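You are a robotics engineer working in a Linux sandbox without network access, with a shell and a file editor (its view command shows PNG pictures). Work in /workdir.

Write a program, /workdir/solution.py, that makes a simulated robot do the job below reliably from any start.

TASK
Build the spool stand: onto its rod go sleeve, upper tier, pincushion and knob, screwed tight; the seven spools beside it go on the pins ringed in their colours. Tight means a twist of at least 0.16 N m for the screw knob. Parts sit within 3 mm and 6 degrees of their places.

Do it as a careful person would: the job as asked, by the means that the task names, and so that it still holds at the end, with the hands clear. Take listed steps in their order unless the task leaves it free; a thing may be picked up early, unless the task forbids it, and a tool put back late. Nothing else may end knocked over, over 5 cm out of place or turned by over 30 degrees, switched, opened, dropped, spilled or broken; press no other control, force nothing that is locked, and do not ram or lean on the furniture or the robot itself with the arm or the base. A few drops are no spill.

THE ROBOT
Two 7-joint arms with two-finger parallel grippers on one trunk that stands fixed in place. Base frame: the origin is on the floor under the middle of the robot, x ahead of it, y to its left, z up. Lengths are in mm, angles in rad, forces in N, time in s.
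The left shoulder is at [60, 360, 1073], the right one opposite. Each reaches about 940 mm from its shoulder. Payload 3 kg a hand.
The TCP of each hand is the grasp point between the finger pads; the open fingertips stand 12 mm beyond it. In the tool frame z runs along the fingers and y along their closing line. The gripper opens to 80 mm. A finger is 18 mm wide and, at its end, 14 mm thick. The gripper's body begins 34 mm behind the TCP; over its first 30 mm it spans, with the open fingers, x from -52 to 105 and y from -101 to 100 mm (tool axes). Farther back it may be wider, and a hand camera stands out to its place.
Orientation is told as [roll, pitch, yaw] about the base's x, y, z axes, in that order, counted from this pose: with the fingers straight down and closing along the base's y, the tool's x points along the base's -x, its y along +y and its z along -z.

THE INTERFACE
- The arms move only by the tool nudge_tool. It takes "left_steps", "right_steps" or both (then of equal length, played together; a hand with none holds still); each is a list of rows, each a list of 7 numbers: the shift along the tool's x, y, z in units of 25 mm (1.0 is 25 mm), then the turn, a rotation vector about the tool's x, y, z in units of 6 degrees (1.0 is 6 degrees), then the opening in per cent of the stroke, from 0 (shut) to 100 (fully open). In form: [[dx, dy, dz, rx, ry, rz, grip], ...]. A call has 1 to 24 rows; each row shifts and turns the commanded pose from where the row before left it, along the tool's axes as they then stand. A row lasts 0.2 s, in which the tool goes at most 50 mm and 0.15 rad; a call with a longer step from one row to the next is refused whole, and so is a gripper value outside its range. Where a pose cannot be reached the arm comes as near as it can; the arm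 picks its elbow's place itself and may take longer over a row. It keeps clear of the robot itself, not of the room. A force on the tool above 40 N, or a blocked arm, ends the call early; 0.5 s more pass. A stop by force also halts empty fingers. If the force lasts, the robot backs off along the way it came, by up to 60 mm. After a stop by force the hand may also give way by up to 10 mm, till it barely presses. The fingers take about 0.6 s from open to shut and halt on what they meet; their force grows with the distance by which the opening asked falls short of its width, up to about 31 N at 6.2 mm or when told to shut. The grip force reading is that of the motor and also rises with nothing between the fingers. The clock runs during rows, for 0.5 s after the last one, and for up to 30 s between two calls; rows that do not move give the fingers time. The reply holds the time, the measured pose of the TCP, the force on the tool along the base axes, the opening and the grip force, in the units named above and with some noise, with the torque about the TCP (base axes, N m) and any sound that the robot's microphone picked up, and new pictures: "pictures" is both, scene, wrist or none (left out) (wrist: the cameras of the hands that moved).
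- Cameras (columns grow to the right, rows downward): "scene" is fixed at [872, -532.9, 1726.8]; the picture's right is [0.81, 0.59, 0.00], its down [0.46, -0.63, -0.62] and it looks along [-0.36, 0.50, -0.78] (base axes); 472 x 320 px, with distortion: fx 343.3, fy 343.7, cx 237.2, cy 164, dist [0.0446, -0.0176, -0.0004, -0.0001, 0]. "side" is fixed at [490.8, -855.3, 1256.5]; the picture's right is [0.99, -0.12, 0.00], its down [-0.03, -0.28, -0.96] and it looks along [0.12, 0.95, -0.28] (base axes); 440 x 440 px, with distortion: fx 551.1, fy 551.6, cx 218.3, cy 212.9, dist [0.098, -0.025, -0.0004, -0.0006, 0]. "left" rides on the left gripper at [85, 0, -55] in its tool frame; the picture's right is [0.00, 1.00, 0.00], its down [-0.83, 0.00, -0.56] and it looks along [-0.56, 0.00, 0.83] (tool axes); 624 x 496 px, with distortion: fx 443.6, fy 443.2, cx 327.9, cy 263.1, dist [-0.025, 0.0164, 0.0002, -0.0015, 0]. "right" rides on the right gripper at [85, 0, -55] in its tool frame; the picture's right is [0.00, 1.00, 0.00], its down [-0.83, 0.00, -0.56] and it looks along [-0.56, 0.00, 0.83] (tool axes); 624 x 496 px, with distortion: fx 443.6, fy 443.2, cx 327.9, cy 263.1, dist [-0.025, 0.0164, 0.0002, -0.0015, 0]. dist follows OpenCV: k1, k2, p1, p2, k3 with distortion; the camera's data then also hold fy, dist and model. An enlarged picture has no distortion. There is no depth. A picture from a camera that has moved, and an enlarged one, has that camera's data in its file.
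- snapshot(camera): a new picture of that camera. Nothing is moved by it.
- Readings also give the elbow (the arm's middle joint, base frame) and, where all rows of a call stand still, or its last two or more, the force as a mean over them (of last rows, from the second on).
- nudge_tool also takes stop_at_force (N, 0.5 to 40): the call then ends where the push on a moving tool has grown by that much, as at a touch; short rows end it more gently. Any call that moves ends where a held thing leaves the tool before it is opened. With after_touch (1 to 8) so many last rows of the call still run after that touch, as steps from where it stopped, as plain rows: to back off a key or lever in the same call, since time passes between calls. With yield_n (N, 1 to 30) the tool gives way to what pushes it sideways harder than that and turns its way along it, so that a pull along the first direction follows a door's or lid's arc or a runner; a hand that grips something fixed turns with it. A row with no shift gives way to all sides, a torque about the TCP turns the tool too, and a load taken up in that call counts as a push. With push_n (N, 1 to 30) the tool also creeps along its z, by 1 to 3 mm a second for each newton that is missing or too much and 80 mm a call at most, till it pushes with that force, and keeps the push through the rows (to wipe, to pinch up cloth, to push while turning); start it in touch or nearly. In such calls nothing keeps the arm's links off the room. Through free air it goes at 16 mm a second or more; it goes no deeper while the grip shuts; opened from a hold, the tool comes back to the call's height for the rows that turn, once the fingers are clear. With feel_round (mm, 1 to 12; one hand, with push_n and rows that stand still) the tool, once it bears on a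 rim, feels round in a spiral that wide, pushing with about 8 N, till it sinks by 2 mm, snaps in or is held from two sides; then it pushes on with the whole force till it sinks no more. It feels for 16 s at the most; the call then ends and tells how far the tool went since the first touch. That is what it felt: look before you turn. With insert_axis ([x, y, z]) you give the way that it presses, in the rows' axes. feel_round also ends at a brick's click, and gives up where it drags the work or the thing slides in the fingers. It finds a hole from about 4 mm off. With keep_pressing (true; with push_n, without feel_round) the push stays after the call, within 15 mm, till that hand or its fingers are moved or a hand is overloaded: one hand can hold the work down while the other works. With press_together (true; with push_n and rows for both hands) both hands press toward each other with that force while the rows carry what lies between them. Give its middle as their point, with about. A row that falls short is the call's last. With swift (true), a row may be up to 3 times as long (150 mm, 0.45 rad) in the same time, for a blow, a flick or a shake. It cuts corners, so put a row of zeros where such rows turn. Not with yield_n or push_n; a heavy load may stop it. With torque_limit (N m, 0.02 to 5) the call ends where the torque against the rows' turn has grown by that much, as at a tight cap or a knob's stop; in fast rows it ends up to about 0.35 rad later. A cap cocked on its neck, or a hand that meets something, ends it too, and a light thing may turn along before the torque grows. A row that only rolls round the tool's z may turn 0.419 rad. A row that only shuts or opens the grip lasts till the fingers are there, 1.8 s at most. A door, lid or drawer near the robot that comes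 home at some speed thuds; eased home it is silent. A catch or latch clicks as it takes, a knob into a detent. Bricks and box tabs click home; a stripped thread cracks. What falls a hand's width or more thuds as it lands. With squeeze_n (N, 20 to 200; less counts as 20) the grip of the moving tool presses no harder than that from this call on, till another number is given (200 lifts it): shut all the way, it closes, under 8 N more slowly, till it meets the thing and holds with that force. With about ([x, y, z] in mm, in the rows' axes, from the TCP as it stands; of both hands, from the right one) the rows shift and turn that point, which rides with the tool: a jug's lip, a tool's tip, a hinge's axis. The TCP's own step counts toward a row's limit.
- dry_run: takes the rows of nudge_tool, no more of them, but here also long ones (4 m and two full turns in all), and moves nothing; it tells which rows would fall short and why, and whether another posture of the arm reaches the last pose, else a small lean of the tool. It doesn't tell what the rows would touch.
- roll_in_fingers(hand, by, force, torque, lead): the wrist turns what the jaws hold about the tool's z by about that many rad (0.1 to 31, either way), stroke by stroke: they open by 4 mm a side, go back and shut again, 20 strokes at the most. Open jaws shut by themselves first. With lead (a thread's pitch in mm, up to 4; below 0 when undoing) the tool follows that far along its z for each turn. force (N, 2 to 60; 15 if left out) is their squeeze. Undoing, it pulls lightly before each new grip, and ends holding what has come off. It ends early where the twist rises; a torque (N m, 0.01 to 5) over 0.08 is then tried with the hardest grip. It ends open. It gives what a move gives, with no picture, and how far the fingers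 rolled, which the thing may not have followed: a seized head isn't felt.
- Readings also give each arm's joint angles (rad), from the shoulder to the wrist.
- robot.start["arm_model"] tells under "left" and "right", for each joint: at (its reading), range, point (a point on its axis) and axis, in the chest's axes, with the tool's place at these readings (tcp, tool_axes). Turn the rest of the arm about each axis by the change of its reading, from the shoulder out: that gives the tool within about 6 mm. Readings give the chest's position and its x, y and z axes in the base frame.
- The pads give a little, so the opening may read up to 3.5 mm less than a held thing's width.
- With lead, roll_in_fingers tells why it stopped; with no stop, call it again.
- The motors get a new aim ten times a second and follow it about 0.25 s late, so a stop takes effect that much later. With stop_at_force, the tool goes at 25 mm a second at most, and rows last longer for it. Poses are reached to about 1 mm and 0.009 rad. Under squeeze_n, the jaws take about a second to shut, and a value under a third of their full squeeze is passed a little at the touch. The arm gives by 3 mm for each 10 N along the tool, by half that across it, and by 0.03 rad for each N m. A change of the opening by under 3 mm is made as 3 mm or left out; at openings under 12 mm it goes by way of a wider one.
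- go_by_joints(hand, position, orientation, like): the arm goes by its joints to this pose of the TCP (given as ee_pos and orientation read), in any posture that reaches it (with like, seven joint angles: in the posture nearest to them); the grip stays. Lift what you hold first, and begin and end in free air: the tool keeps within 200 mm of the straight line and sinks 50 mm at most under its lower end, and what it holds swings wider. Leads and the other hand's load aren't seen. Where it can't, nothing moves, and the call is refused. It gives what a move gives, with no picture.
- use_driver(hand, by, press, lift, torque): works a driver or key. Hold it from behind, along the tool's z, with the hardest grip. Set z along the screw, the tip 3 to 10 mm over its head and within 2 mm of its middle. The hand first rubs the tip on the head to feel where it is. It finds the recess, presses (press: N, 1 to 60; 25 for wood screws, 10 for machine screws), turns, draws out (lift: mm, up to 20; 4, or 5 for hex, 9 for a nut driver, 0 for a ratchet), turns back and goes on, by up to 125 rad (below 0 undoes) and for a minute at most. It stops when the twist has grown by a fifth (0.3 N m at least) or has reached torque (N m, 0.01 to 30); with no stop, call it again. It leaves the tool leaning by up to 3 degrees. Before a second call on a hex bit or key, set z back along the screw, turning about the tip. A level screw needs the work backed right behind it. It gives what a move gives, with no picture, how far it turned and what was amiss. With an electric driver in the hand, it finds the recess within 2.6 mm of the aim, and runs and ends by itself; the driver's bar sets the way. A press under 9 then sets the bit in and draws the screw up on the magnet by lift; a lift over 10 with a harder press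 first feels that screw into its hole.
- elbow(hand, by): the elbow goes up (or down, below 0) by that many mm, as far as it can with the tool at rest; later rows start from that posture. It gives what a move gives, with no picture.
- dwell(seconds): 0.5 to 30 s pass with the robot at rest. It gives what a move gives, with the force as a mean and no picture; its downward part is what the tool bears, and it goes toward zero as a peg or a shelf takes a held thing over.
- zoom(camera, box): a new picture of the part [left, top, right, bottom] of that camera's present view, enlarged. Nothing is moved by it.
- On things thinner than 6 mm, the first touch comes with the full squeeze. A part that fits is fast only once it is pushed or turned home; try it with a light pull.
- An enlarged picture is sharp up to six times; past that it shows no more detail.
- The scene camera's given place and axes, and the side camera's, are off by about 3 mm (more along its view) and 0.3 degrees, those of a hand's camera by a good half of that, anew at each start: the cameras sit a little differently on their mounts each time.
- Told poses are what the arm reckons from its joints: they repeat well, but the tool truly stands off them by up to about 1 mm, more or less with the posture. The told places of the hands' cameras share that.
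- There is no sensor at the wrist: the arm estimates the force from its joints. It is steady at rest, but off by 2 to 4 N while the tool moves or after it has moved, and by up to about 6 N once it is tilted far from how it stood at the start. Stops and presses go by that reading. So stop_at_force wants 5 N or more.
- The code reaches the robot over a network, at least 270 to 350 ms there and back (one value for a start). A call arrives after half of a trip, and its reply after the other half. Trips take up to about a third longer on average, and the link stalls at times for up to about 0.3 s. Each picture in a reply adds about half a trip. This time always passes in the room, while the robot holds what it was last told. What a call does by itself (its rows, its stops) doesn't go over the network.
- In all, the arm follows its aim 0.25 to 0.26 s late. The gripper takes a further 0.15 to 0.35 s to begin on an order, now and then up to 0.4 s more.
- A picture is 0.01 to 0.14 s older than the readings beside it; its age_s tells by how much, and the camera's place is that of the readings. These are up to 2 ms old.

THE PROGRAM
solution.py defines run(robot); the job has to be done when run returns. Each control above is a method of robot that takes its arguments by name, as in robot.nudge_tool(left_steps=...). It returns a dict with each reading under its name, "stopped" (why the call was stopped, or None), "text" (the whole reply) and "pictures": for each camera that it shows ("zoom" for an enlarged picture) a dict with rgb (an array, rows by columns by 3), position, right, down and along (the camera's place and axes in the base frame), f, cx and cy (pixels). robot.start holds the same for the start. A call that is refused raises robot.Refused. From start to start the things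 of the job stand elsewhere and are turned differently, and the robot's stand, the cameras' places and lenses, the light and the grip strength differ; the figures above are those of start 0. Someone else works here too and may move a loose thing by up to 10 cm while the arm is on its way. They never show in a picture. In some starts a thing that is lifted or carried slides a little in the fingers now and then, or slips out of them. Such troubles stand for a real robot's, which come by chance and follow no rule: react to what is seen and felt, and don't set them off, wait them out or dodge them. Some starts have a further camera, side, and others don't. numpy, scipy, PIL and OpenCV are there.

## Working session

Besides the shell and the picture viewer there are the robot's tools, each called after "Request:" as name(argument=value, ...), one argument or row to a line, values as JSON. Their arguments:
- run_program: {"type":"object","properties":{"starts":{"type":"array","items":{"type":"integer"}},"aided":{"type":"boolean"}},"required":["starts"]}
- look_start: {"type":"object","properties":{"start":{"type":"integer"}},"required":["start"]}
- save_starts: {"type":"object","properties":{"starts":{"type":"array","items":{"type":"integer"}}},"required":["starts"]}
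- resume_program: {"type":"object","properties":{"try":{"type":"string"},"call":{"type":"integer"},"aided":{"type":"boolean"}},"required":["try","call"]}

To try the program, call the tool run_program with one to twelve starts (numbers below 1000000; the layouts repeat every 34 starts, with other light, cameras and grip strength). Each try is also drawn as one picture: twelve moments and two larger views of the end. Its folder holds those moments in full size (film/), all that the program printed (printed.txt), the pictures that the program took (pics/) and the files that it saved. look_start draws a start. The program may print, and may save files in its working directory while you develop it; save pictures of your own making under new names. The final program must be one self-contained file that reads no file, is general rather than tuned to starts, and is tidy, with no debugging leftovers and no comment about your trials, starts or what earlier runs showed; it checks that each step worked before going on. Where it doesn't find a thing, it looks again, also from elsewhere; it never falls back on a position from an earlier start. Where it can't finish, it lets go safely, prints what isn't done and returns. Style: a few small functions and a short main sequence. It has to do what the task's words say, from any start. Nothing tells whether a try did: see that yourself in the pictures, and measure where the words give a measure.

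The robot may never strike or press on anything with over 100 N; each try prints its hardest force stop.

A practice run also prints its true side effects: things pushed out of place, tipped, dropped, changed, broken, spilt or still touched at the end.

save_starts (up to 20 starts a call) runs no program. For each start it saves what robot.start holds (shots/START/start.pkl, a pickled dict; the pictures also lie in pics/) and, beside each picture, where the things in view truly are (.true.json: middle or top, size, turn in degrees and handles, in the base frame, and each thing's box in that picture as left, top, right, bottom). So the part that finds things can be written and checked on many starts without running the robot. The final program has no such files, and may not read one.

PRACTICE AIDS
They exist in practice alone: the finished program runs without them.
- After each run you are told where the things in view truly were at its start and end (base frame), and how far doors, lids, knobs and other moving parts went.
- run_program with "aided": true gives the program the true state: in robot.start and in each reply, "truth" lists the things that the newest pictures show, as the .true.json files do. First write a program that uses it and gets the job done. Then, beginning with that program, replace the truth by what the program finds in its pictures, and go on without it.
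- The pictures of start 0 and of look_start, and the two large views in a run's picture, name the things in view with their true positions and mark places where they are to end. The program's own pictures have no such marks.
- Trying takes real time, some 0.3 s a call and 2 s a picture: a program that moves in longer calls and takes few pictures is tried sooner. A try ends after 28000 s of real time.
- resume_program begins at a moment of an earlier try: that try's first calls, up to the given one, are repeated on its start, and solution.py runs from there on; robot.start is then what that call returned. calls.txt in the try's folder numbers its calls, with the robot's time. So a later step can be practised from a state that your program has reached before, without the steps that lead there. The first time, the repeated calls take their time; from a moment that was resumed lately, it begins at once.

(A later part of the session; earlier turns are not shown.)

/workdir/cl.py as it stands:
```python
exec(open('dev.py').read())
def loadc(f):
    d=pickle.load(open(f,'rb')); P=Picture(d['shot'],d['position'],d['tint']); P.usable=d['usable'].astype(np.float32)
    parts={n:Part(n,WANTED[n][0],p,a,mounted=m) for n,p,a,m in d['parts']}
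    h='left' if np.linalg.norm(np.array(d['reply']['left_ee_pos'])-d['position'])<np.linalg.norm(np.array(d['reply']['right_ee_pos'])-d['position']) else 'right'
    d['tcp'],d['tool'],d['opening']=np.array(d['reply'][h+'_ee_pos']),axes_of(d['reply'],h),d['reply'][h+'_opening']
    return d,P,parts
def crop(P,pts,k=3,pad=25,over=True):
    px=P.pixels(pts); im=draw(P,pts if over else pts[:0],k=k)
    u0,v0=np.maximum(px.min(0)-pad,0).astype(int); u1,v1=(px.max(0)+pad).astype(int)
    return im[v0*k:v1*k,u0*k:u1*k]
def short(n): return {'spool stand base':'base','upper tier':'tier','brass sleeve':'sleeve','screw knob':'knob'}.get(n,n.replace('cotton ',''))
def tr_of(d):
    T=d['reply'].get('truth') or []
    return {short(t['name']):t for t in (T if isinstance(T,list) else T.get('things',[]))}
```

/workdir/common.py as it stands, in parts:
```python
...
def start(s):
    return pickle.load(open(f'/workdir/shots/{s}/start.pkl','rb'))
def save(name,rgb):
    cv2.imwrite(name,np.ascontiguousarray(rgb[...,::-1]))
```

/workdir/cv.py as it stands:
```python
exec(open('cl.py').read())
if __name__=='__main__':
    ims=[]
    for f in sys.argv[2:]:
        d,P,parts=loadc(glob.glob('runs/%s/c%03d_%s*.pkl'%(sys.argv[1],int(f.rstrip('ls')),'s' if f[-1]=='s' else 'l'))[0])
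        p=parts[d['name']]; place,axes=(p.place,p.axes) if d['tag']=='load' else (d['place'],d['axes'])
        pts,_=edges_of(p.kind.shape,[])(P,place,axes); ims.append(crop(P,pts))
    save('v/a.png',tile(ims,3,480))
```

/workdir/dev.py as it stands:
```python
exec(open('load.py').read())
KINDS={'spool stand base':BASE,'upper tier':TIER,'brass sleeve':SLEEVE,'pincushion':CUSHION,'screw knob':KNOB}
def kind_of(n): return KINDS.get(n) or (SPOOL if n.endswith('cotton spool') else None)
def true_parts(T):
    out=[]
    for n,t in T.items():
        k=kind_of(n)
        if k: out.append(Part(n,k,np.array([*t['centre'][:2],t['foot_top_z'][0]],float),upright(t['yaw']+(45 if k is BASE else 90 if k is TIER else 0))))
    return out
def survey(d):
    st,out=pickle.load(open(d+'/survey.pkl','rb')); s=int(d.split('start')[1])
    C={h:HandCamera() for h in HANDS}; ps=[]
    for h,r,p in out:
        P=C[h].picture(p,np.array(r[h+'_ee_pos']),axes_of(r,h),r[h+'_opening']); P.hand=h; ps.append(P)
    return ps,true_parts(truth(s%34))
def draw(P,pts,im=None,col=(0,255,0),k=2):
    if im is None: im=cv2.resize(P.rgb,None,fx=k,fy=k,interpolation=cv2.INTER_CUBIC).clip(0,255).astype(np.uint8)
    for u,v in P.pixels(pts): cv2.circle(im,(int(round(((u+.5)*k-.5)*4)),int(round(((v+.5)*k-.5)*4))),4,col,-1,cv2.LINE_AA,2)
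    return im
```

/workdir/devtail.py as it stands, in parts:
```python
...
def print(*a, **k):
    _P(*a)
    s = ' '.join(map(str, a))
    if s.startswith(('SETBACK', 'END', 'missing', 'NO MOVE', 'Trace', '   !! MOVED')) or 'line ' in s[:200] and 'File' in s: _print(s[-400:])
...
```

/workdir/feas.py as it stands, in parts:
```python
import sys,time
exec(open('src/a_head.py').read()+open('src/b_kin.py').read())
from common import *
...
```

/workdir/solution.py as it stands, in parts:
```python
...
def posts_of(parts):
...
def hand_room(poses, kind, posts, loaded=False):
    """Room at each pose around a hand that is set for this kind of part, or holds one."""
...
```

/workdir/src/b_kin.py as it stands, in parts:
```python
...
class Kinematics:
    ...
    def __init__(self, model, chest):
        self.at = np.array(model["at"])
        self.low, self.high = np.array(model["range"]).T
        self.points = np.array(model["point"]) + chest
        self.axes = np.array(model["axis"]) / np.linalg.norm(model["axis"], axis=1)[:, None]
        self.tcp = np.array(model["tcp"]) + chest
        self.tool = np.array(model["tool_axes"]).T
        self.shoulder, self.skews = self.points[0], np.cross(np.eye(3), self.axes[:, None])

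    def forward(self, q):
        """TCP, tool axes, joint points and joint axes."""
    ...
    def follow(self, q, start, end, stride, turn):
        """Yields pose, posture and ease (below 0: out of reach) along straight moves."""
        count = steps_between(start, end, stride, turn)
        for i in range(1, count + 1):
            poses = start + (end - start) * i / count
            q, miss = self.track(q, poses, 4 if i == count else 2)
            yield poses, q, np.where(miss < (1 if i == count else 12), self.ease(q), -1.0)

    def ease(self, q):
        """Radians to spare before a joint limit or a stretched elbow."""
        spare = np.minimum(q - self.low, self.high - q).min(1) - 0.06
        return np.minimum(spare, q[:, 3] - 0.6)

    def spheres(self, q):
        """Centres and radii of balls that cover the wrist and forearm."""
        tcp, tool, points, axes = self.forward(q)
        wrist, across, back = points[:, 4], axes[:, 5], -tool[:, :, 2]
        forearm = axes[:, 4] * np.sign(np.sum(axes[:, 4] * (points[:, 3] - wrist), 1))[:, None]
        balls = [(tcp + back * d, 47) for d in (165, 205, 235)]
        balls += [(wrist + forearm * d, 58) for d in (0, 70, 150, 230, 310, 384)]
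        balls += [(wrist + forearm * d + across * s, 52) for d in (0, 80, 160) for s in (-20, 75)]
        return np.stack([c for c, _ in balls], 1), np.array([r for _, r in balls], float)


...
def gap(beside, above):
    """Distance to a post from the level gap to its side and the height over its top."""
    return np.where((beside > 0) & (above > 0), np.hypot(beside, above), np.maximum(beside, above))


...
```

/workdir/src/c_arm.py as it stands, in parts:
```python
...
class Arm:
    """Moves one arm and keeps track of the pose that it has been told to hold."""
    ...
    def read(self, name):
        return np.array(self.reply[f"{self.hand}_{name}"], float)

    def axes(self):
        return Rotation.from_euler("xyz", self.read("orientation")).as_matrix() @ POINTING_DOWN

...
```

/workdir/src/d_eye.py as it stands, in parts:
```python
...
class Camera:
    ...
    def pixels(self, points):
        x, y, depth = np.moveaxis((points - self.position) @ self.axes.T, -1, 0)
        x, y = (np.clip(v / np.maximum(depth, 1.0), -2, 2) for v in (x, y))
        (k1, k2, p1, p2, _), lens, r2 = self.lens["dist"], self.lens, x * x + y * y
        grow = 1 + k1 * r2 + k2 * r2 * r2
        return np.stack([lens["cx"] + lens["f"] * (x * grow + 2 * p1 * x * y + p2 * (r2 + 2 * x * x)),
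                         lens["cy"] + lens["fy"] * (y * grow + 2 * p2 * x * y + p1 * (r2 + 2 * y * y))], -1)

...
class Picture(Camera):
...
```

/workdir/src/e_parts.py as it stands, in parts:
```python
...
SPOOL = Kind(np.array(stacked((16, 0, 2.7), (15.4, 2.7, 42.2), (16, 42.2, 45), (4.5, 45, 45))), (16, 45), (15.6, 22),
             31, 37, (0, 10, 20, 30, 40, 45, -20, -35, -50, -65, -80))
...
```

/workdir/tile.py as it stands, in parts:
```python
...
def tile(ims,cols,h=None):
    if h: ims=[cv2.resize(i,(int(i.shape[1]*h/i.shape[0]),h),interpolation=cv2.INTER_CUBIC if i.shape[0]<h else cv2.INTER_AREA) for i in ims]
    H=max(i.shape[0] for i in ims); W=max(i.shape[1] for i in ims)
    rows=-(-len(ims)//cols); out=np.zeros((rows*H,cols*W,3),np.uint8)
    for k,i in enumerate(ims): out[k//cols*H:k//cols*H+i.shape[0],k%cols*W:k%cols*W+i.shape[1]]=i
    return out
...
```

```bash
cd /workdir; for s in 0 1; do echo == $s; egrep -v ' (sight|load|over) |scene|MOVE call' runs/015_start$s/log.txt | cut -c1-200 | sed 's/  */ /g'; done
```

```text
== 0
 72 178s down sleeve at [690. 30.1 934. ] d [ 0.1 -0.7 1.8] tilt 0.2 share -1.80 
 95 220s down blue spool at [723.4 62.4 934. ] d [ 0.2 0.7 -0.1] tilt 0.1 share 0.10 
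 117 265s down red spool at [723.4 -3.1 934. ] d [-0.1 0.6 -0.1] tilt 0.0 share 0.10 
 139 307s down yellow spool at [657.6 63.1 934. ] d [-0.3 0.4 -0.1] tilt 0.2 share 0.10 
 160 351s down white spool at [656.9 -3.3 934. ] d [-0. -0.2 0.1] tilt 0.2 share -0.07 
 184 404s down tier at [690.6 29.9 988. ] d [0. 0.4 0.2] tilt 0.1 share -0.18 
 206 448s down green spool at [712.4 -1.6 996. ] d [0.6 0.1 0.1] tilt 0.2 share -0.10 
 227 488s down orange spool at [705.7 64.3 996. ] d [ 0.4 -0.6 0.6] tilt 0.2 share -0.60 
 248 528s down purple spool at [653. 25.7 996. ] d [-0.5 0. 0.2] tilt 0.2 share -0.17 
 269 571s down pincushion at [ 689.9 30.1 1048. ] d [-0. 0.4 -0. ] tilt 0.1 share 0.00 
 291 611s down knob at [ 690.5 30.2 1070. ] d [ 0.1 0.2 -8.4] tilt 0.0 share 8.40 
roll axes: [[1.0, 0.0, 0.0], [0.0, 1.0, 0.0], [0.0, 0.0, 1.0]]
fingers rolled: 16.581
strokes: 6 [ 689.6 30.2 1091.7] [ 0.007 0.625 0.693 1.258 -0.38 1.391 -3.346]
roll axes: [[1.0, 0.0, 0.0], [0.0, 1.0, 0.0], [0.0, 0.0, 1.0]]
fingers rolled: 15.708
strokes: 6 [ 689.8 29.6 1088.5] [ 0.03 0.618 0.663 1.265 -0.38 1.381 -3.341]
 !! stopped 294 the twist at the wrist rose to the torque asked for
roll axes: [[1.0, 0.0, 0.0], [0.0, 1.0, 0.0], [0.0, 0.0, 1.0]]
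fingers rolled: 5.009
strokes: 4
stopped: the twist at the wrist rose to the torque asked for [ 689.8 29.8 1087.7] [ 0.25 0.548 0.328 1.278 -0.178 1.344 -1.206]
tighten from [ 689.8 29.8 1087.7 -102. -0.2] start [ 690.6 30.5 1095.4 0. 0.1] [ 0.25 0.548 0.328 1.278 -0.178 1.344 -1.206]
open [ 0.01 0.01 -0.1 ] [-0.02 -1.1 -0.91] [ 0.344 0.539 0.192 1.274 -0.101 1.34 -0.298]
shut [-0.05 0.13 -0.25] [-2.56 -2.36 -0.94] 28.8
push [ 0.03 0.18 -0.36] [-4.8 -1.24 10.86] [ 690.3 29.8 1086.5]
turn 0 yaw -50.9 [0.05 0.08 0.04] [-2.64 -3.24 11.23] [ 690.3 29.4 1086.3] base -90.0 knob 82.0 None
turn 1 yaw -53.4 [-0.06 0.2 0.17] [-1.39 -2.59 12.21] [ 690.2 29.4 1086.3] base -90.0 knob 80.0 None
SETBACK the left arm was held up on its way
END calls 337 time 871.4 cpu 86
== 1
 73 172s down sleeve at [688.9 -70. 934. ] d [-0. -0.6 -0. ] tilt 0.2 share 0.01 
 96 218s down red spool at [ 722.8 -102.8 934. ] d [-0.4 -0. 0.5] tilt 0.3 share -0.50 
 120 261s down blue spool at [722.7 -37.7 934. ] d [-0. -0.2 -2.4] tilt 0.1 share 2.38 
 142 305s down white spool at [ 656.4 -104. 934. ] d [-0.6 -0. -0.3] tilt 0.2 share 0.30 
 164 345s down yellow spool at [656.5 -37.7 934. ] d [-0.1 -0.5 -0.1] tilt 0.2 share 0.10 
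 188 393s down tier at [689.5 -70.2 988. ] d [ 0.6 -0.5 0.4] tilt 0.3 share -0.36 
 210 434s down green spool at [711.3 -39.9 996. ] d [ 0.3 -0.3 -0.1] tilt 0.2 share 0.10 
 233 484s down purple spool at [ 705.7 -104. 996. ] d [0.2 0.6 0.4] tilt 0.0 share -0.40 
 255 528s down orange spool at [651.6 -67.4 996. ] d [0.3 0.3 0.2] tilt 0.0 share -0.20 
 276 568s down pincushion at [ 689.7 -69.1 1048. ] d [-0.2 0. -0. ] tilt 0.2 share 0.00 
 298 607s down knob at [ 689.5 -69.2 1070. ] d [ 0.4 0.4 -8.2] tilt 0.2 share 8.20 
roll axes: [[1.0, 0.0, 0.0], [0.0, 1.0, 0.0], [0.0, 0.0, 1.0]]
fingers rolled: 17.104
strokes: 6 [ 690. -70.1 1092.8] [ 0.485 0.45 -0.072 1.389 0.038 1.295 1.81 ]
roll axes: [[1.0, 0.0, 0.0], [0.0, 1.0, 0.0], [0.0, 0.0, 1.0]]
fingers rolled: 15.708
strokes: 6 [ 689.8 -69.2 1089.4] [ 0.49 0.463 -0.075 1.377 0.037 1.309 1.817]
 !! stopped 301 the twist at the wrist rose to the torque asked for
roll axes: [[1.0, 0.0, 0.0], [0.0, 1.0, 0.0], [0.0, 0.0, 1.0]]
fingers rolled: 4.102
strokes: 4
stopped: the twist at the wrist rose to the torque asked for [ 689.9 -69.5 1088.9] [ 0.194 0.476 0.309 1.381 -0.138 1.309 -0.932]
tighten from [ 689.9 -69.5 1088.9 82.4 0.3] start [ 688.8 -68.6 1095.8 0. -0.1] [ 0.194 0.476 0.309 1.381 -0.138 1.309 -0.932]
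open [-0.11 0.06 -0.12] [0.65 0.37 0.56] [ 0.099 0.489 0.44 1.393 -0.211 1.302 -1.831]
shut [-0.16 0.08 -0.14] [-0.66 -0.5 0.73] 29.0
push [-0.23 0.24 -0.04] [-0.27 -0.67 11.04] [ 688.6 -68.4 1087.4]
turn 0 yaw 133.6 [-0.19 0.14 0.09] [-1.02 -0.72 12.22] [ 688.7 -68.3 1087.4] base -90.0 knob 95.0 None
turn 1 yaw 130.7 [-0.3 0.15 0.12] [-0.83 0.38 12.58] [ 688.8 -68.3 1087.4] base -90.0 knob 92.0 None
turn 2 yaw 127.9 [-0.32 0.11 0.05] [-0.52 1.27 11.87] [ 688.9 -68.2 1087.4] base -90.0 knob 89.0 None
turn 3 yaw 124.9 [-0.23 0.18 0.18] [-0.51 0.81 12.57] [ 688.9 -68.2 1087.4] base -90.0 knob 86.0 None
turn 4 yaw 121.7 [-0.35 0.19 0.14] [-0.69 1.05 12.18] [ 689. -68.1 1087.3] base -90.0 knob 83.0 None
turn 5 yaw 118.8 [-0.32 0.31 0.18] [-0.77 0.73 12.02] [ 689.1 -68.1 1087.4] base -90.0 knob 81.0 None
turn 6 yaw 116.0 [-0.32 0.23 0.33] [-1.49 0.72 11.84] [ 689.2 -68. 1087.3] base -90.0 knob 78.0 None
SETBACK the right arm was held up on its way
END calls 349 time 880.1 cpu 91
```

```bash
cd /workdir && for s in 2 3; do echo == $s; egrep -v ' (over|down) |scene' runs/015_start$s/log.txt | cut -c1-150 | sed 's/  */ /g' | egrep -B3 -A1 'SETBACK|!!' | head -40; done; sed -n '300,312p' runs/015_start0/calls.txt | cut -c1-200; grep -n -i 'short\|block' runs/015_start*/calls.txt | cut -c1-260 | head
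```

```text
== 2
 70 183s felt sleeve at [598.5 -66.7 934. ] d [-2. -2.6 3. ] tilt 1.4 share -3.02 
 73 187s sight sleeve at [598.5 -66.6 934. ] d [0.1 0.1 0. ] tilt 0.0 share 0.84 err [0.5 0.4 0. ] truetilt 0
MOVE call 76 white spool seat left take [823. 3. 947. 30. 40.] leave [637. -32. 971. -98. 40.] cost 8
 !! stopped 78 stopped in row 21 (left hand): the arm was blocked; the commanded pose is now the measured one
SETBACK the left arm was held up on its way
MOVE call 110 white spool seat left take [823. 4. 947. 30. 40.] leave [637. -31. 971. -98. 40.] cost 7
 !! stopped 112 stopped in row 21 (left hand): the arm was blocked; the commanded pose is now the measured one
SETBACK the left arm was held up on its way
MOVE call 144 white spool seat left take [823. 4. 948. 30. 45.] leave [637. -31. 972. -98. 45.] cost 6
 !! MOVED base [599.0, -67.0, 996.0] -> [602.0, -71.0, 1000.0] tilt 3 call 147
 !! MOVED sleeve [599.0, -67.0, 961.0] -> [601.0, -70.0, 965.0] tilt 3 call 147
 147 399s sight white spool at [829.5 6.8 910. ] d [1.2 0.1 0. ] tilt 0.0 share 0.81 err [1.5 0.8 0.5] truetilt 0
 152 408s load white spool at [798.1 -11.5 945.4] d [-1.2 -0.6 1.1] tilt 0.5 share 0.75 err [ 0.3 0.6 -0.1] truetilt 0
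 !! MOVED base [601.0, -73.0, 1000.0] -> [601.0, -66.0, 996.0] tilt 0 call 156
 !! MOVED sleeve [601.0, -71.0, 965.0] -> [602.0, -67.0, 961.0] tilt 0 call 156
 156 419s load white spool at [636.1 -35.8 978. ] d [-0.2 -0.2 0.3] tilt 1.2 share 0.73 err [-0. 0.7 0.5] truetilt 0
--
 181 474s load yellow spool at [ 628.1 -106.3 977.7] d [-0.3 -0.2 0.1] tilt 0.4 share 0.63 err [ 0.1 -0.2 0.2] truetilt 0
 181 474s sight base at [601.4 -66.4 910. ] d [-0.2 0.6 0. ] tilt 0.0 share 0.69 err [ 0.4 -0.4 0. ] truetilt 0
 190 489s sight yellow spool at [ 628.2 -104.7 934. ] d [-0.3 0.2 0. ] tilt 0.0 share 0.76 err [0.2 0.3 0.5] truetilt 0
SETBACK no clear way for the left arm
 !! text 193 left hand out of reach, approached as far as the arm can: row 3 (row 3: the arm is stretched; short by 7.0 mm and 0.0 rad)
348, in go_home
== 3
 87 199s load white spool at [804.7 126.7 965.3] d [ 0.3 -0.4 -0. ] tilt 0.6 share 0.57 err [-0.4 0.9 -0.2] truetilt 0
 91 208s load white spool at [ 629.5 -110.5 973.6] d [-2.6 0.5 -2.9] tilt 2.4 share 0.37 err [-3.4 0.7 -2.9] truetilt 0
 91 208s sight base at [606.6 -73.1 910. ] d [ 0.4 -0.6 0. ] tilt 0.0 share 0.58 err [ 0.6 -0.1 0. ] truetilt 0
 !! stopped 99 stopped in row 2 (left hand): it sank and bears again, or is held from two sides; the commanded pose is now the measured one
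 100 228s felt white spool at [ 632.9 -112.1 934. ] d [ 2.2 -1. 2.6] tilt 0.4 share -2.58 
 103 232s sight white spool at [ 633.6 -111.7 934. ] d [0.6 0.4 0. ] tilt 0.0 share 0.71 err [-0.4 0.3 0.5] truetilt 0
SETBACK no clear way for the left arm
 !! text 106 left hand out of reach, approached as far as the arm can: row 1 (row 1: the arm is stretched; short by 19.0 mm and 0.0 rad)
348, in go_home
300 798.2 s nudge_tool
301 799.9 s nudge_tool
302 801.7 s nudge_tool
303 803.4 s nudge_tool
304 804.6 s nudge_tool
305 805.9 s nudge_tool
306 806.9 s nudge_tool
307 810.8 s nudge_tool
308 811.9 s go_by_joints
309 817.1 s nudge_tool
310 818.2 s nudge_tool
311 820.3 s nudge_tool
312 821.3 s nudge_tool
```

```bash
cd /workdir && export OMP_NUM_THREADS=1 && cat > t9.py <<'E'
exec(open('cl.py').read())
import types
d,P,parts=loadc('runs/015_start2/c147_sight.pkl')
arm=Arm(types.SimpleNamespace(start=start(2)),'left')
q=np.array(d['reply']['left_joint angles'])[None]; print(q, d['reply']['left_elbow'], d['reply']['left_ee_pos'], d['reply']['left_contact_force'])
c,r=arm.kin.spheres(q); b=parts['base'].place
for ci,ri in zip(c[0],r): print(ci.round(),ri,'rod gap %.0f'%(gap(np.linalg.norm(ci[:2]-b[:2])-4,ci[2]-1082)-ri))
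pose=np.array([[*d['reply']['left_ee_pos'],30,45]]); print('hand',hand_room(pose,SPOOL,posts_of([parts['base']])))
print('sim q', list(arm.kin.follow(arm.rest_posture[None],arm.rest[None],pose,30,10))[-1][1].round(2))
S=d['scene']; cam=Picture(S,np.array(S['position']))
im=draw(cam,np.zeros((0,3)),k=4)
for ci,ri in zip(c[0],r):
    u=cam.pixels(ci); cv2.circle(im,tuple((u*4).astype(int)),int(4*ri*S['f']/((ci-cam.position)@cam.axes[2])),(0,255,0),1)
save('v/a.png',im[100:900,500:1600])
E
python t9.py; ls runs/015_start2/film
```

```text
[[ 0.323  0.895  0.438  1.145 -1.237  1.091  1.67 ]] [327.0, 233.8, 1212.0] [792.7, -13.5, 983.1] [0.4, -2.0, 1.2]
[ 691.  -72. 1100.] 47.0 rod gap 44
[ 667.  -86. 1128.] 47.0 rod gap 34
[ 648.  -97. 1149.] 47.0 rod gap 40
[ 627.   -8. 1136.] 58.0 rod gap 23
[ 580.   36. 1163.] 58.0 rod gap 71
[ 526.   87. 1193.] 58.0 rod gap 141
[ 472.  138. 1224.] 58.0 rod gap 217
[ 419.  188. 1255.] 58.0 rod gap 295
[ 369.  235. 1283.] 58.0 rod gap 368
[ 614.  -13. 1121.] 52.0 rod gap 12
[ 676.   12. 1189.] 52.0 rod gap 98
[ 560.   37. 1152.] 52.0 rod gap 76
[ 623.   63. 1219.] 52.0 rod gap 135
[ 506.   88. 1183.] 52.0 rod gap 151
[ 569.  113. 1250.] 52.0 rod gap 193
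hand [15.]
sim q [[ 0.45  0.86  0.21  1.15 -1.06  1.01  1.63]]
00_0s.png
01_33s.png
02_64s.png
03_139s.png
04_199s.png
05_249s.png
06_320s.png
07_345s.png
08_357s.png
09_408s.png
10_456s.png
11_497s.png
```

View /workdir/v/a.png

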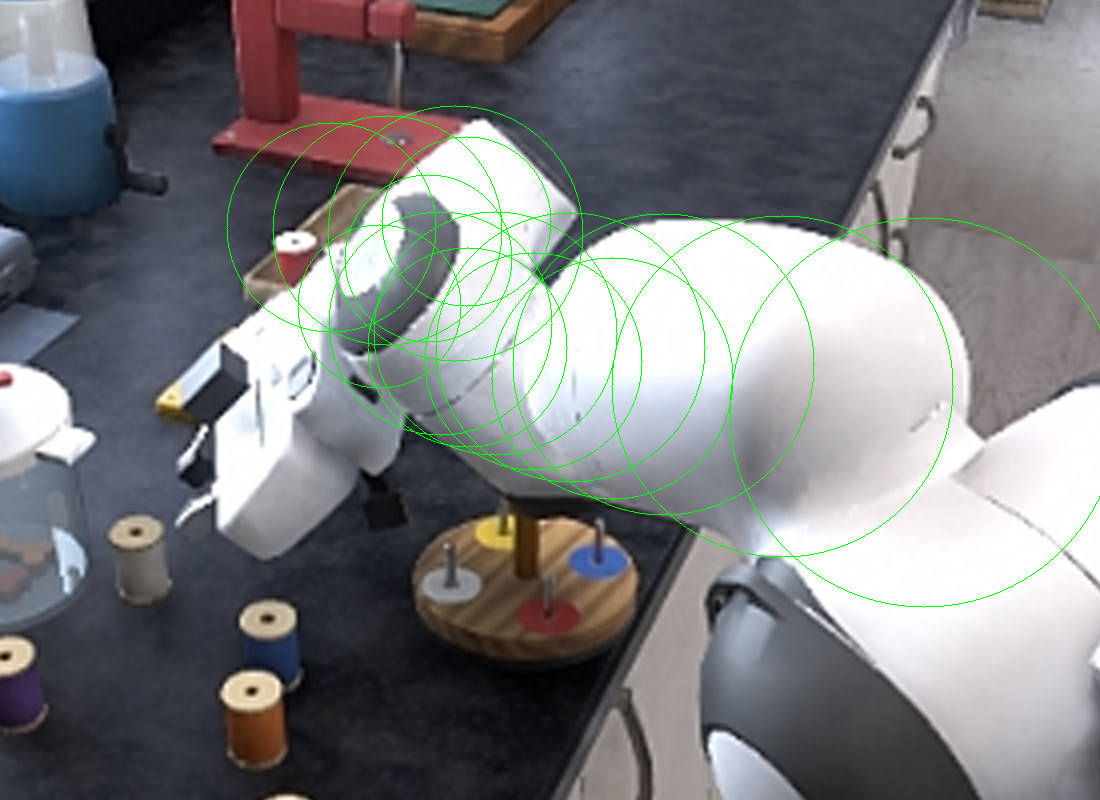

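```bash
cd /workdir && export OMP_NUM_THREADS=1 && cat > t9.py <<'E'
exec(open('cl.py').read())
import types
ims=[]
for run,n,h in (('015_start2',147,'left'),('015_start0',None,'left'),('013_start8',36,'right'),('013_start8',190,'right'),('015_start1',None,'right'),('013_start8',274,'left')):
    fs=sorted(glob.glob('runs/%s/c%s_sight.pkl'%(run,'%03d'%n if n else '*')))
    for f in fs:
        d,P,parts=loadc(f)
        if np.linalg.norm(d['tcp']-d['reply'][h+'_ee_pos'])<1: break
    arm=Arm(types.SimpleNamespace(start=start(int(run.split('start')[1]))),h)
    q=np.array(d['reply'][h+'_joint angles'])[None]
    c,r=arm.kin.spheres(q); tcp,tool,pts,ax=arm.kin.forward(q); print(h,arm.kin.axes[5].round(2),arm.kin.at.round(2))
    S=d['scene']; cam=Picture(S,np.array(S['position']))
    im=draw(cam,np.zeros((0,3)),k=3)
    for s,col in ((75,(0,255,0)),(-75,(255,0,0))):
        ci=pts[0,4]+s*ax[0,5]; u=cam.pixels(ci); cv2.circle(im,tuple((u*3).astype(int)),int(3*52*S['f']/((ci-cam.position)@cam.axes[2])),col,2)
    u=(cam.pixels(pts[0,4])*3).astype(int); im=np.pad(im,((260,260),(260,260),(0,0)))
    ims.append(im[u[1]:u[1]+520,u[0]:u[0]+520])
save('v/a.png',tile(ims,3,420))
E
python t9.py
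```

```text
left [ 0.37  0.93 -0.  ] [ 0.28 -0.07  0.11  1.71  0.01  1.5   0.38]
left [ 0.33  0.94 -0.  ] [ 0.22 -0.17  0.12  1.99  0.02  1.32  0.33]
right [-0.19  0.98  0.  ] [ 0.1  -0.23  0.1   1.89  0.02  1.48  0.19]
right [-0.19  0.98  0.  ] [ 0.1  -0.23  0.1   1.89  0.02  1.48  0.19]
right [-0.09  1.    0.  ] [ 0.02 -0.37  0.08  2.16  0.03  1.35  0.09]
left [0.09 1.   0.  ] [ 0.09 -0.02 -0.01  1.83 -0.    1.32  0.09]Traceback (most recent call last):
  File "/workdir/t9.py", line 18, in <module>
    save('v/a.png',tile(ims,3,420))
                   ~~~~^^^^^^^^^^^
  File "/workdir/tile.py", line 8, in tile
    if h: ims=[cv2.resize(i,(int(i.shape[1]*h/i.shape[0]),h),interpolation=cv2.INTER_CUBIC if i.shape[0]<h else cv2.INTER_AREA) for i in ims]
               ~~~~~~~~~~^^^^^^^^^^^^^^^^^^^^^^^^^^^^^^^^^^^^^^^^^^^^^^^^^^^^^^^^^^^^^^^^^^^^^^^^^^^^^^^^^^^^^^^^^^^^^^^^^^^^^^
cv2.error: OpenCV(4.12.0) /io/opencv/modules/imgproc/src/resize.cpp:4208: error: (-215:Assertion failed) !ssize.empty() in function 'resize'
```

View /workdir/v/a.png

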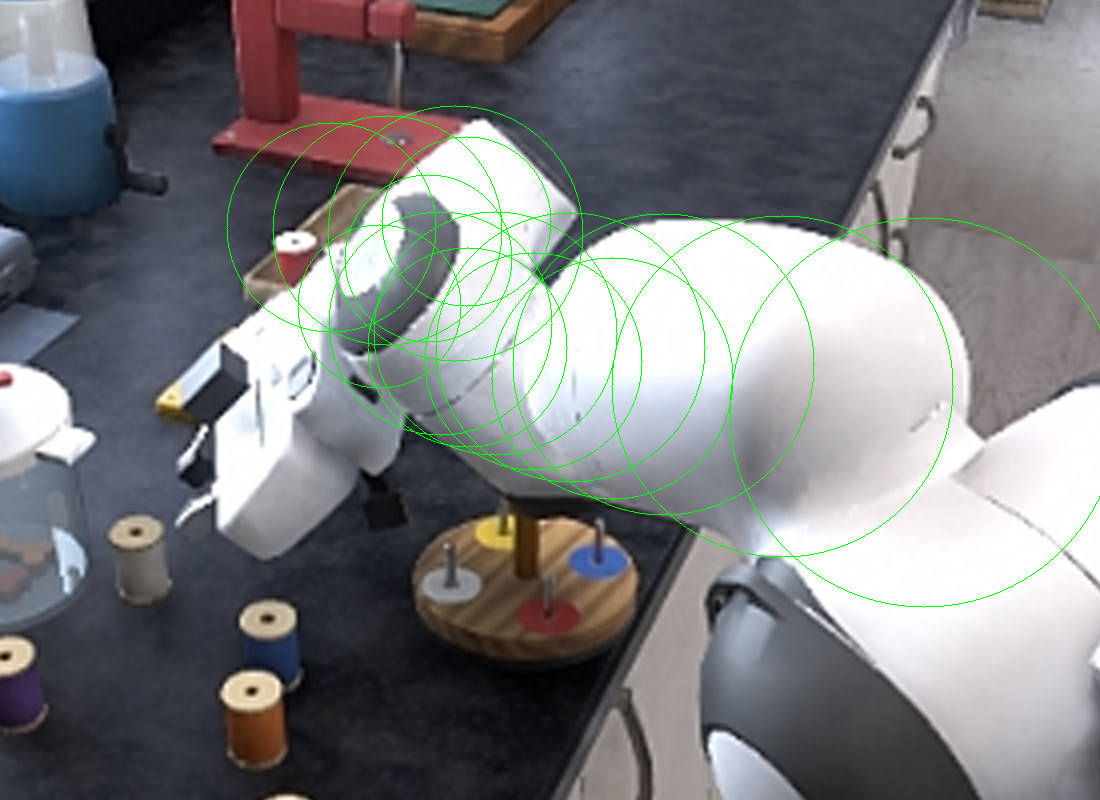

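```bash
cd /workdir && export OMP_NUM_THREADS=1 && sed -i 's/u=(cam.pixels(pts\[0,4\])\*3).astype(int);/u=(cam.pixels(pts[0,4])*3).astype(int).clip(0,[1400,950]);/' t9.py && python t9.py >/dev/null
```

```text
(no output)
```

View /workdir/v/a.png

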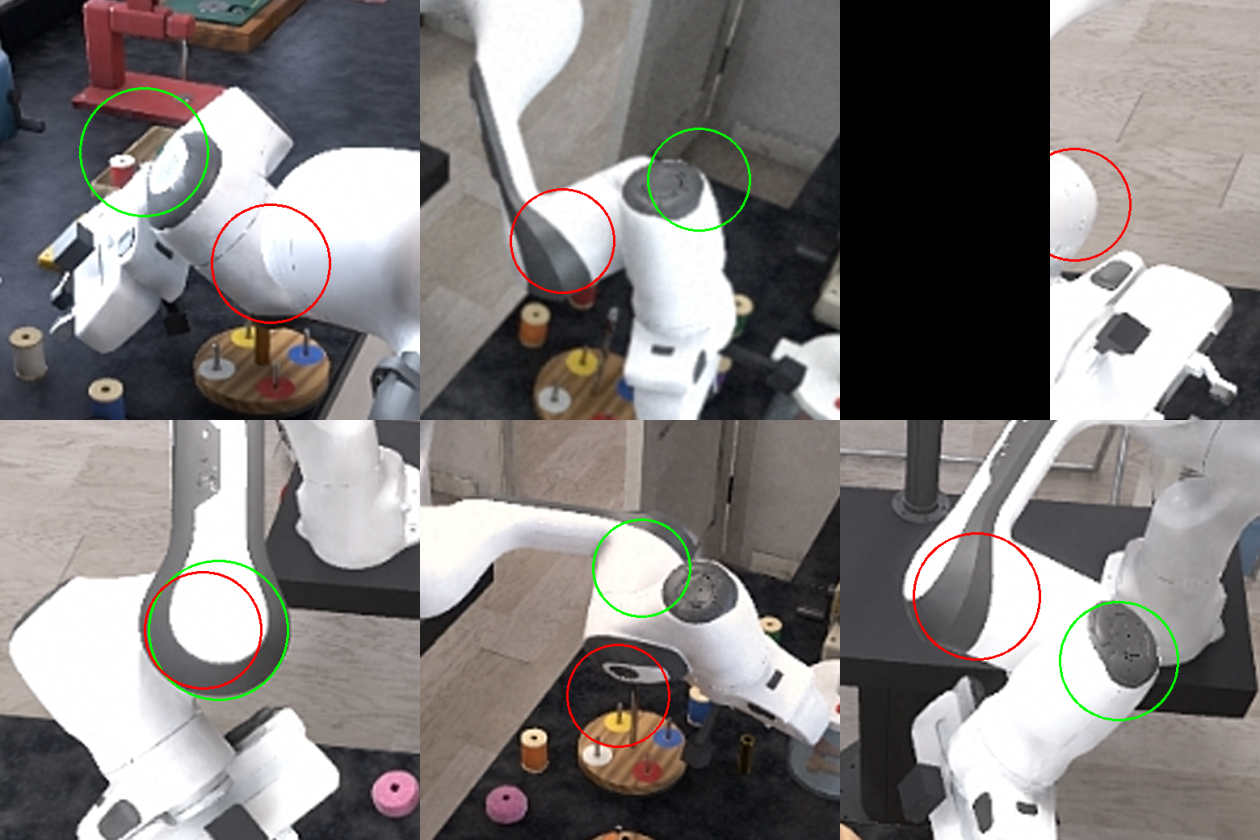

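```bash
cd /workdir && export OMP_NUM_THREADS=1 && python - <<'E'
s=open('src/b_kin.py').read()
s=s.replace("wrist, across, back = points[:, 4], axes[:, 5], -tool[:, :, 2]","wrist, inward, back = points[:, 4], -self.side * axes[:, 5], -tool[:, :, 2]")
s=s.replace("wrist + forearm * d + across * s, 52)","wrist + forearm * d + inward * s, 52)")
s=s.replace("        self.shoulder, self.skews","        self.side = np.sign(model[\"point\"][0][1])\n        self.shoulder, self.skews")
open('src/b_kin.py','w').write(s)
E
cat > t9.py <<'E'
exec(open('cl.py').read())
import types
for run,n in (('015_start3',103),('015_start2',190)):
    d,P,parts=loadc('runs/%s/c%03d_sight.pkl'%(run,n))
    arm=Arm(types.SimpleNamespace(start=start(int(run.split('start')[1]))),'left')
    q=np.array(d['reply']['left_joint angles'])[None]; print(q,d['tcp'],arm.kin.ease(q),d['reply']['left_elbow'])
    print(arm.kin.low.round(2),arm.kin.high.round(2))
for f in sorted(glob.glob('runs/015_start3/c*_load.pkl'))[-3:]:
    d,P,parts=loadc(f); print(f,d['reply']['left_joint angles'],d['tcp'])
E
python t9.py; grep 'MOVE call' runs/015_start[23]/log.txt | cut -c1-140; python cv.py 015_start3 87l 91l
```

```text
[[ 0.522  1.016  0.389  0.621 -0.232  1.731 -2.649]] [ 634.3 -111.  1022.9] [0.021] [312.0, 179.2, 1175.0]
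[-2.86 -1.73 -2.86  0.1  -2.86 -0.58 -3.65] [2.86 1.73 2.86 3.04 2.86 3.12 2.08]
[[ 0.7    0.799 -0.066  0.97   0.134  1.524 -2.641]] [ 626.9 -105.  1022.8] [0.37] [281.2, 181.1, 1235.1]
[-2.86 -1.73 -2.86  0.1  -2.86 -0.58 -3.65] [2.86 1.73 2.86 3.04 2.86 3.12 2.08]
runs/015_start3/c069_load.pkl [0.518, 0.515, 0.065, 1.511, 0.145, 1.042, -1.19] [ 645.8  -45.1 1014.1]
runs/015_start3/c087_load.pkl [0.216, 0.812, 0.084, 1.054, 0.112, 1.21, -1.203] [ 804.4  127.2 1001.5]
runs/015_start3/c091_load.pkl [0.473, 0.902, 0.398, 0.864, -0.227, 1.576, -2.632] [ 632.1 -111.  1012.7]
runs/015_start2/log.txt:MOVE call 32 base PARK left take [ 642.  -70. 1060.    0.    0.] leave [ 599.  -66. 1060.    0.    0.] cost 0
runs/015_start2/log.txt:MOVE call 48 sleeve seat right take [ 864.  -76.  956. -128.  -65.] leave [ 596.  -72.  980. -128.  -65.] cost 12
runs/015_start2/log.txt:MOVE call 76 white spool seat left take [823.   3. 947.  30.  40.] leave [637. -32. 971. -98.  40.] cost 8
runs/015_start2/log.txt:MOVE call 110 white spool seat left take [823.   4. 947.  30.  40.] leave [637. -31. 971. -98.  40.] cost 7
runs/015_start2/log.txt:MOVE call 144 white spool seat left take [823.   4. 948.  30.  45.] leave [637. -31. 972. -98.  45.] cost 6
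runs/015_start2/log.txt:MOVE call 168 yellow spool seat left take [ 657.  314.  947. -142.   10.] leave [ 629. -105.  971. -188.   10.] cost
runs/015_start3/log.txt:MOVE call 32 sleeve seat left take [ 672. -221.  956. -165.  -70.] leave [ 602.  -75.  980. -150.  -70.] cost 10
runs/015_start3/log.txt:MOVE call 57 red spool seat left take [586. 137. 947. -82.  10.] leave [646. -45. 971. -98.  10.] cost 2
runs/015_start3/log.txt:MOVE call 79 white spool seat left take [806. 128. 947. -82.  10.] leave [ 633. -111.  971. -195.   10.] cost 6
```

View /workdir/v/a.png

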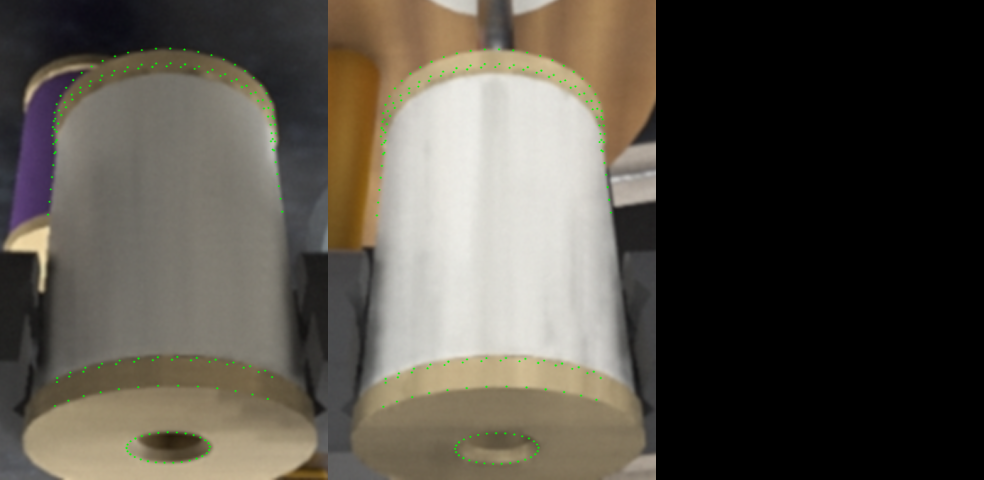

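```bash
cd /workdir && cat > solution.py <<'E'
import numpy as np
def run(robot):
    H='right'; F=open('log.txt','w')
    def P(*a): print(*a,file=F,flush=True)
    def go(rows,g,**k): return robot.nudge_tool(right_steps=[[*r,g] for r in rows],**k)
    Z=[0]*6
    def tq(g,n=6,**k):
        v=[go([Z]*2,g,**k)['right_ft_torque'][2] for _ in range(n)]; return '%.3f+-%.3f'%(np.mean(v),np.std(v))
    def yaws(r):
        T=r.get('truth') or []; T=T if isinstance(T,list) else T.get('things',[])
        return [(t['name'][-4:],t['yaw'],t['centre'][2]) for t in T if t['name'] in('spool stand base','screw knob')]
    P('rest',tq(56,10)); P('dwell',[robot.dwell(seconds=2)['right_ft_torque'][2] for _ in range(4)])
    go([[0,0,0,0,0,-2.5]]*6,56); P('after ccw',tq(56))
    for lim in (0.1,0.15):
        r=go([[0,0,0,0,0,.25]]*8,56,torque_limit=lim); P('free cw',lim,r['stopped'],tq(56))
    go([Z],0); P('shut',tq(0))
    k=dict(push_n=25,keep_pressing=True)
    r=go([Z]*10,0,**k); P('push',r['right_mean force'],tq(0,**k))
    for i in range(22):
        r=go([[0,0,0,0,0,.35]]*2,0,pictures='scene',**k)
        P(i,'yaw %.1f'%np.degrees(r['right_orientation'][2]),r['right_ft_torque'][2],tq(0,4,**k),yaws(r),r['right_ee_pos'],r['stopped'],[l for l in r['text'].split('\n') if 'crack' in l or 'sound' in l])
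E
```

```text
(no output)
```

Request:
resume_program(
  try="015_start1",
  call=301,
  aided=true,
)

```text
start 1: the program ran to its end; ended at 997 s after 159 calls; force stops 0; side effects: ss cushion is still touched; ss knob is still touched; picture: runs/016_start1/film.png
truly, at the start (base frame, mm): spool stand base middle [690.0, -70.0, 996.0], turned -90.0 degrees; brass sleeve middle [821.0, -27.0, 937.0], turned -167.0 degrees; upper tier middle [755.0, -243.0, 940.0], turned -86.0 degrees; pincushion middle [589.0, -214.0, 921.0], turned 168.0 degrees; red cotton spool middle [599.0, 85.0, 932.0], turned 2.0 degrees; blue cotton spool middle [738.0, 40.0, 932.0], turned -107.0 degrees; yellow cotton spool middle [563.0, 182.0, 932.0], turned 67.0 degrees; white cotton spool middle [775.0, 135.0, 932.0], turned -43.0 degrees; green cotton spool middle [772.0, 219.0, 932.0], turned 153.0 degrees; orange cotton spool middle [583.0, -129.0, 932.0], turned 135.0 degrees; purple cotton spool middle [713.0, 112.0, 932.0], turned -124.0 degrees; screw knob middle [643.0, -392.0, 919.0], turned 80.0 degrees; bobbin winder crank middle [825.0, 280.0, 961.0], turned to 0.0 degrees (shut 0.0, open 360.0); vacuum pump knob middle [920.0, 30.0, 1103.0], slid to -0.0 (shut 0.0, open 42.0); winder bobbin cup middle [895.0, 245.0, 958.0], turned to 0.0 degrees (shut 0.0, open 360.0); vacuum treat jar lid middle [918.0, 30.0, 1035.0], turned to -0.0 degrees (shut 0.0, open 100.0)
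truly, at the end (base frame, mm): spool stand base middle [690.0, -70.0, 996.0], turned -91.0 degrees; brass sleeve middle [690.0, -69.0, 961.0], turned 103.0 degrees; upper tier middle [691.0, -69.0, 1018.0], turned -108.0 degrees; pincushion middle [691.0, -69.0, 1059.0], turned 94.0 degrees; red cotton spool middle [723.0, -103.0, 956.0], turned 88.0 degrees; blue cotton spool middle [724.0, -36.0, 956.0], turned -127.0 degrees; yellow cotton spool middle [658.0, -35.0, 956.0], turned 66.0 degrees; white cotton spool middle [657.0, -102.0, 956.0], turned -43.0 degrees; green cotton spool middle [726.0, -81.0, 1019.0], turned -33.0 degrees; orange cotton spool middle [682.0, -32.0, 1018.0], turned 63.0 degrees; purple cotton spool middle [663.0, -94.0, 1018.0], turned -99.0 degrees; screw knob middle [690.0, -70.0, 1080.0], turned 76.0 degrees; vacuum release button middle [920.0, -8.0, 1035.0], slid to -0.0 (shut 0.0, open 3.0); vacuum pump knob middle [920.0, 30.0, 1103.0], slid to -0.0 (shut 0.0, open 42.0); vacuum treat jar lid middle [918.0, 30.0, 1035.0], turned to -0.0 degrees (shut 0.0, open 100.0); vacuum treat jar middle [927.0, 30.0, 969.0], turned -90.0 degrees
truly, parts that move: bobbin winder crank turns from 0 (shut) to 360 (open) degrees: 0 at the start, 0 to 0 on the way, 0 at the end; vacuum pump knob slides from 0 (shut) to 42 (open) mm: -0 at the start, -0 to -0 on the way, -0 at the end; winder bobbin cup turns from 0 (shut) to 360 (open) degrees: 0 at the start, 0 to 0 on the way, 0 at the end; vacuum treat jar lid turns from 0 (shut) to 100 (open) degrees: -0 at the start, -0 to -0 on the way, -0 at the end; tester contact slides from 0 (shut) to 22 (open) mm: -0 at the start, -0 to -0 on the way, -0 at the end; vacuum release button slides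 from 0 (shut) to 3 (open) mm: -0 at the start, -0 to -0 on the way, -0 at the end; thread drawer slides from 0 (shut) to 361 (open) mm: 0 at the start, 0 to 0 on the way, 0 at the end
```

```bash
cd /workdir; cat runs/016*/log.txt | cut -c1-170
```

```text
rest 0.014+-0.005
dwell [0.01, 0.0, 0.0, 0.0]
after ccw 0.015+-0.005
free cw 0.1 None 0.025+-0.005
free cw 0.15 None 0.008+-0.004
shut -0.017+-0.005
push [-1.64, -1.3, 21.33] -0.063+-0.012
0 yaw 144.4 0.24 0.080+-0.074 [('base', -90.0, 996.0), ('knob', 96.0, 1080.0)] [690.1, -70.1, 1087.2] None []
1 yaw 140.0 0.13 -0.002+-0.047 [('base', -90.0, 996.0), ('knob', 93.0, 1080.0)] [690.1, -70.0, 1086.9] None []
2 yaw 136.0 0.19 0.065+-0.047 [('base', -90.0, 996.0), ('knob', 89.0, 1080.0)] [690.1, -70.0, 1086.9] None []
3 yaw 131.7 0.22 0.137+-0.049 [('base', -90.0, 996.0), ('knob', 88.0, 1080.0)] [690.0, -69.8, 1082.3] None []
4 yaw 127.8 0.22 0.105+-0.015 [('base', -90.0, 996.0), ('knob', 85.0, 1080.0)] [690.0, -69.8, 1082.3] None []
5 yaw 124.0 0.33 0.168+-0.019 [('base', -90.0, 996.0), ('knob', 81.0, 1080.0)] [690.0, -69.8, 1082.3] None []
6 yaw 119.8 0.4 0.160+-0.025 [('base', -90.0, 996.0), ('knob', 77.0, 1080.0)] [690.0, -69.8, 1082.2] None []
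7 yaw 116.2 0.83 0.578+-0.051 [('base', -90.0, 996.0), ('knob', 77.0, 1080.0)] [690.0, -69.7, 1082.2] None []
8 yaw 112.1 0.67 0.423+-0.066 [('base', -90.0, 996.0), ('knob', 77.0, 1080.0)] [690.0, -69.7, 1082.2] None []
9 yaw 107.6 0.66 0.367+-0.077 [('base', -90.0, 996.0), ('knob', 77.0, 1080.0)] [690.0, -69.6, 1082.3] None []
10 yaw 103.0 0.38 0.198+-0.048 [('base', -90.0, 996.0), ('knob', 77.0, 1080.0)] [690.0, -69.5, 1082.2] None []
11 yaw 98.5 0.26 0.103+-0.048 [('base', -90.0, 996.0), ('knob', 77.0, 1080.0)] [690.0, -69.6, 1082.2] None []
12 yaw 94.3 0.17 0.030+-0.019 [('base', -90.0, 996.0), ('knob', 77.0, 1080.0)] [690.0, -69.6, 1082.2] None []
13 yaw 90.5 0.54 0.315+-0.069 [('base', -90.0, 996.0), ('knob', 77.0, 1080.0)] [690.0, -69.7, 1082.2] None []
14 yaw 86.8 0.75 0.445+-0.052 [('base', -90.0, 996.0), ('knob', 77.0, 1080.0)] [690.0, -69.7, 1082.2] None []
15 yaw 82.6 0.76 0.585+-0.021 [('base', -90.0, 996.0), ('knob', 77.0, 1080.0)] [690.0, -69.5, 1082.3] None []
16 yaw 78.0 0.5 0.290+-0.051 [('base', -91.0, 996.0), ('knob', 77.0, 1080.0)] [690.1, -69.4, 1082.2] None []
17 yaw 73.6 0.46 0.292+-0.026 [('base', -91.0, 996.0), ('knob', 77.0, 1080.0)] [690.1, -69.4, 1082.2] None []
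18 yaw 69.1 0.27 0.125+-0.049 [('base', -91.0, 996.0), ('knob', 77.0, 1080.0)] [690.1, -69.4, 1082.2] None []
19 yaw 64.9 0.2 0.030+-0.056 [('base', -91.0, 996.0), ('knob', 77.0, 1080.0)] [690.1, -69.4, 1082.3] None []
20 yaw 61.1 0.38 0.180+-0.054 [('base', -91.0, 996.0), ('knob', 77.0, 1080.0)] [690.3, -69.1, 1082.0] None []
21 yaw 57.5 0.7 0.525+-0.052 [('base', -91.0, 996.0), ('knob', 76.0, 1080.0)] [690.2, -69.2, 1082.0] None []
```

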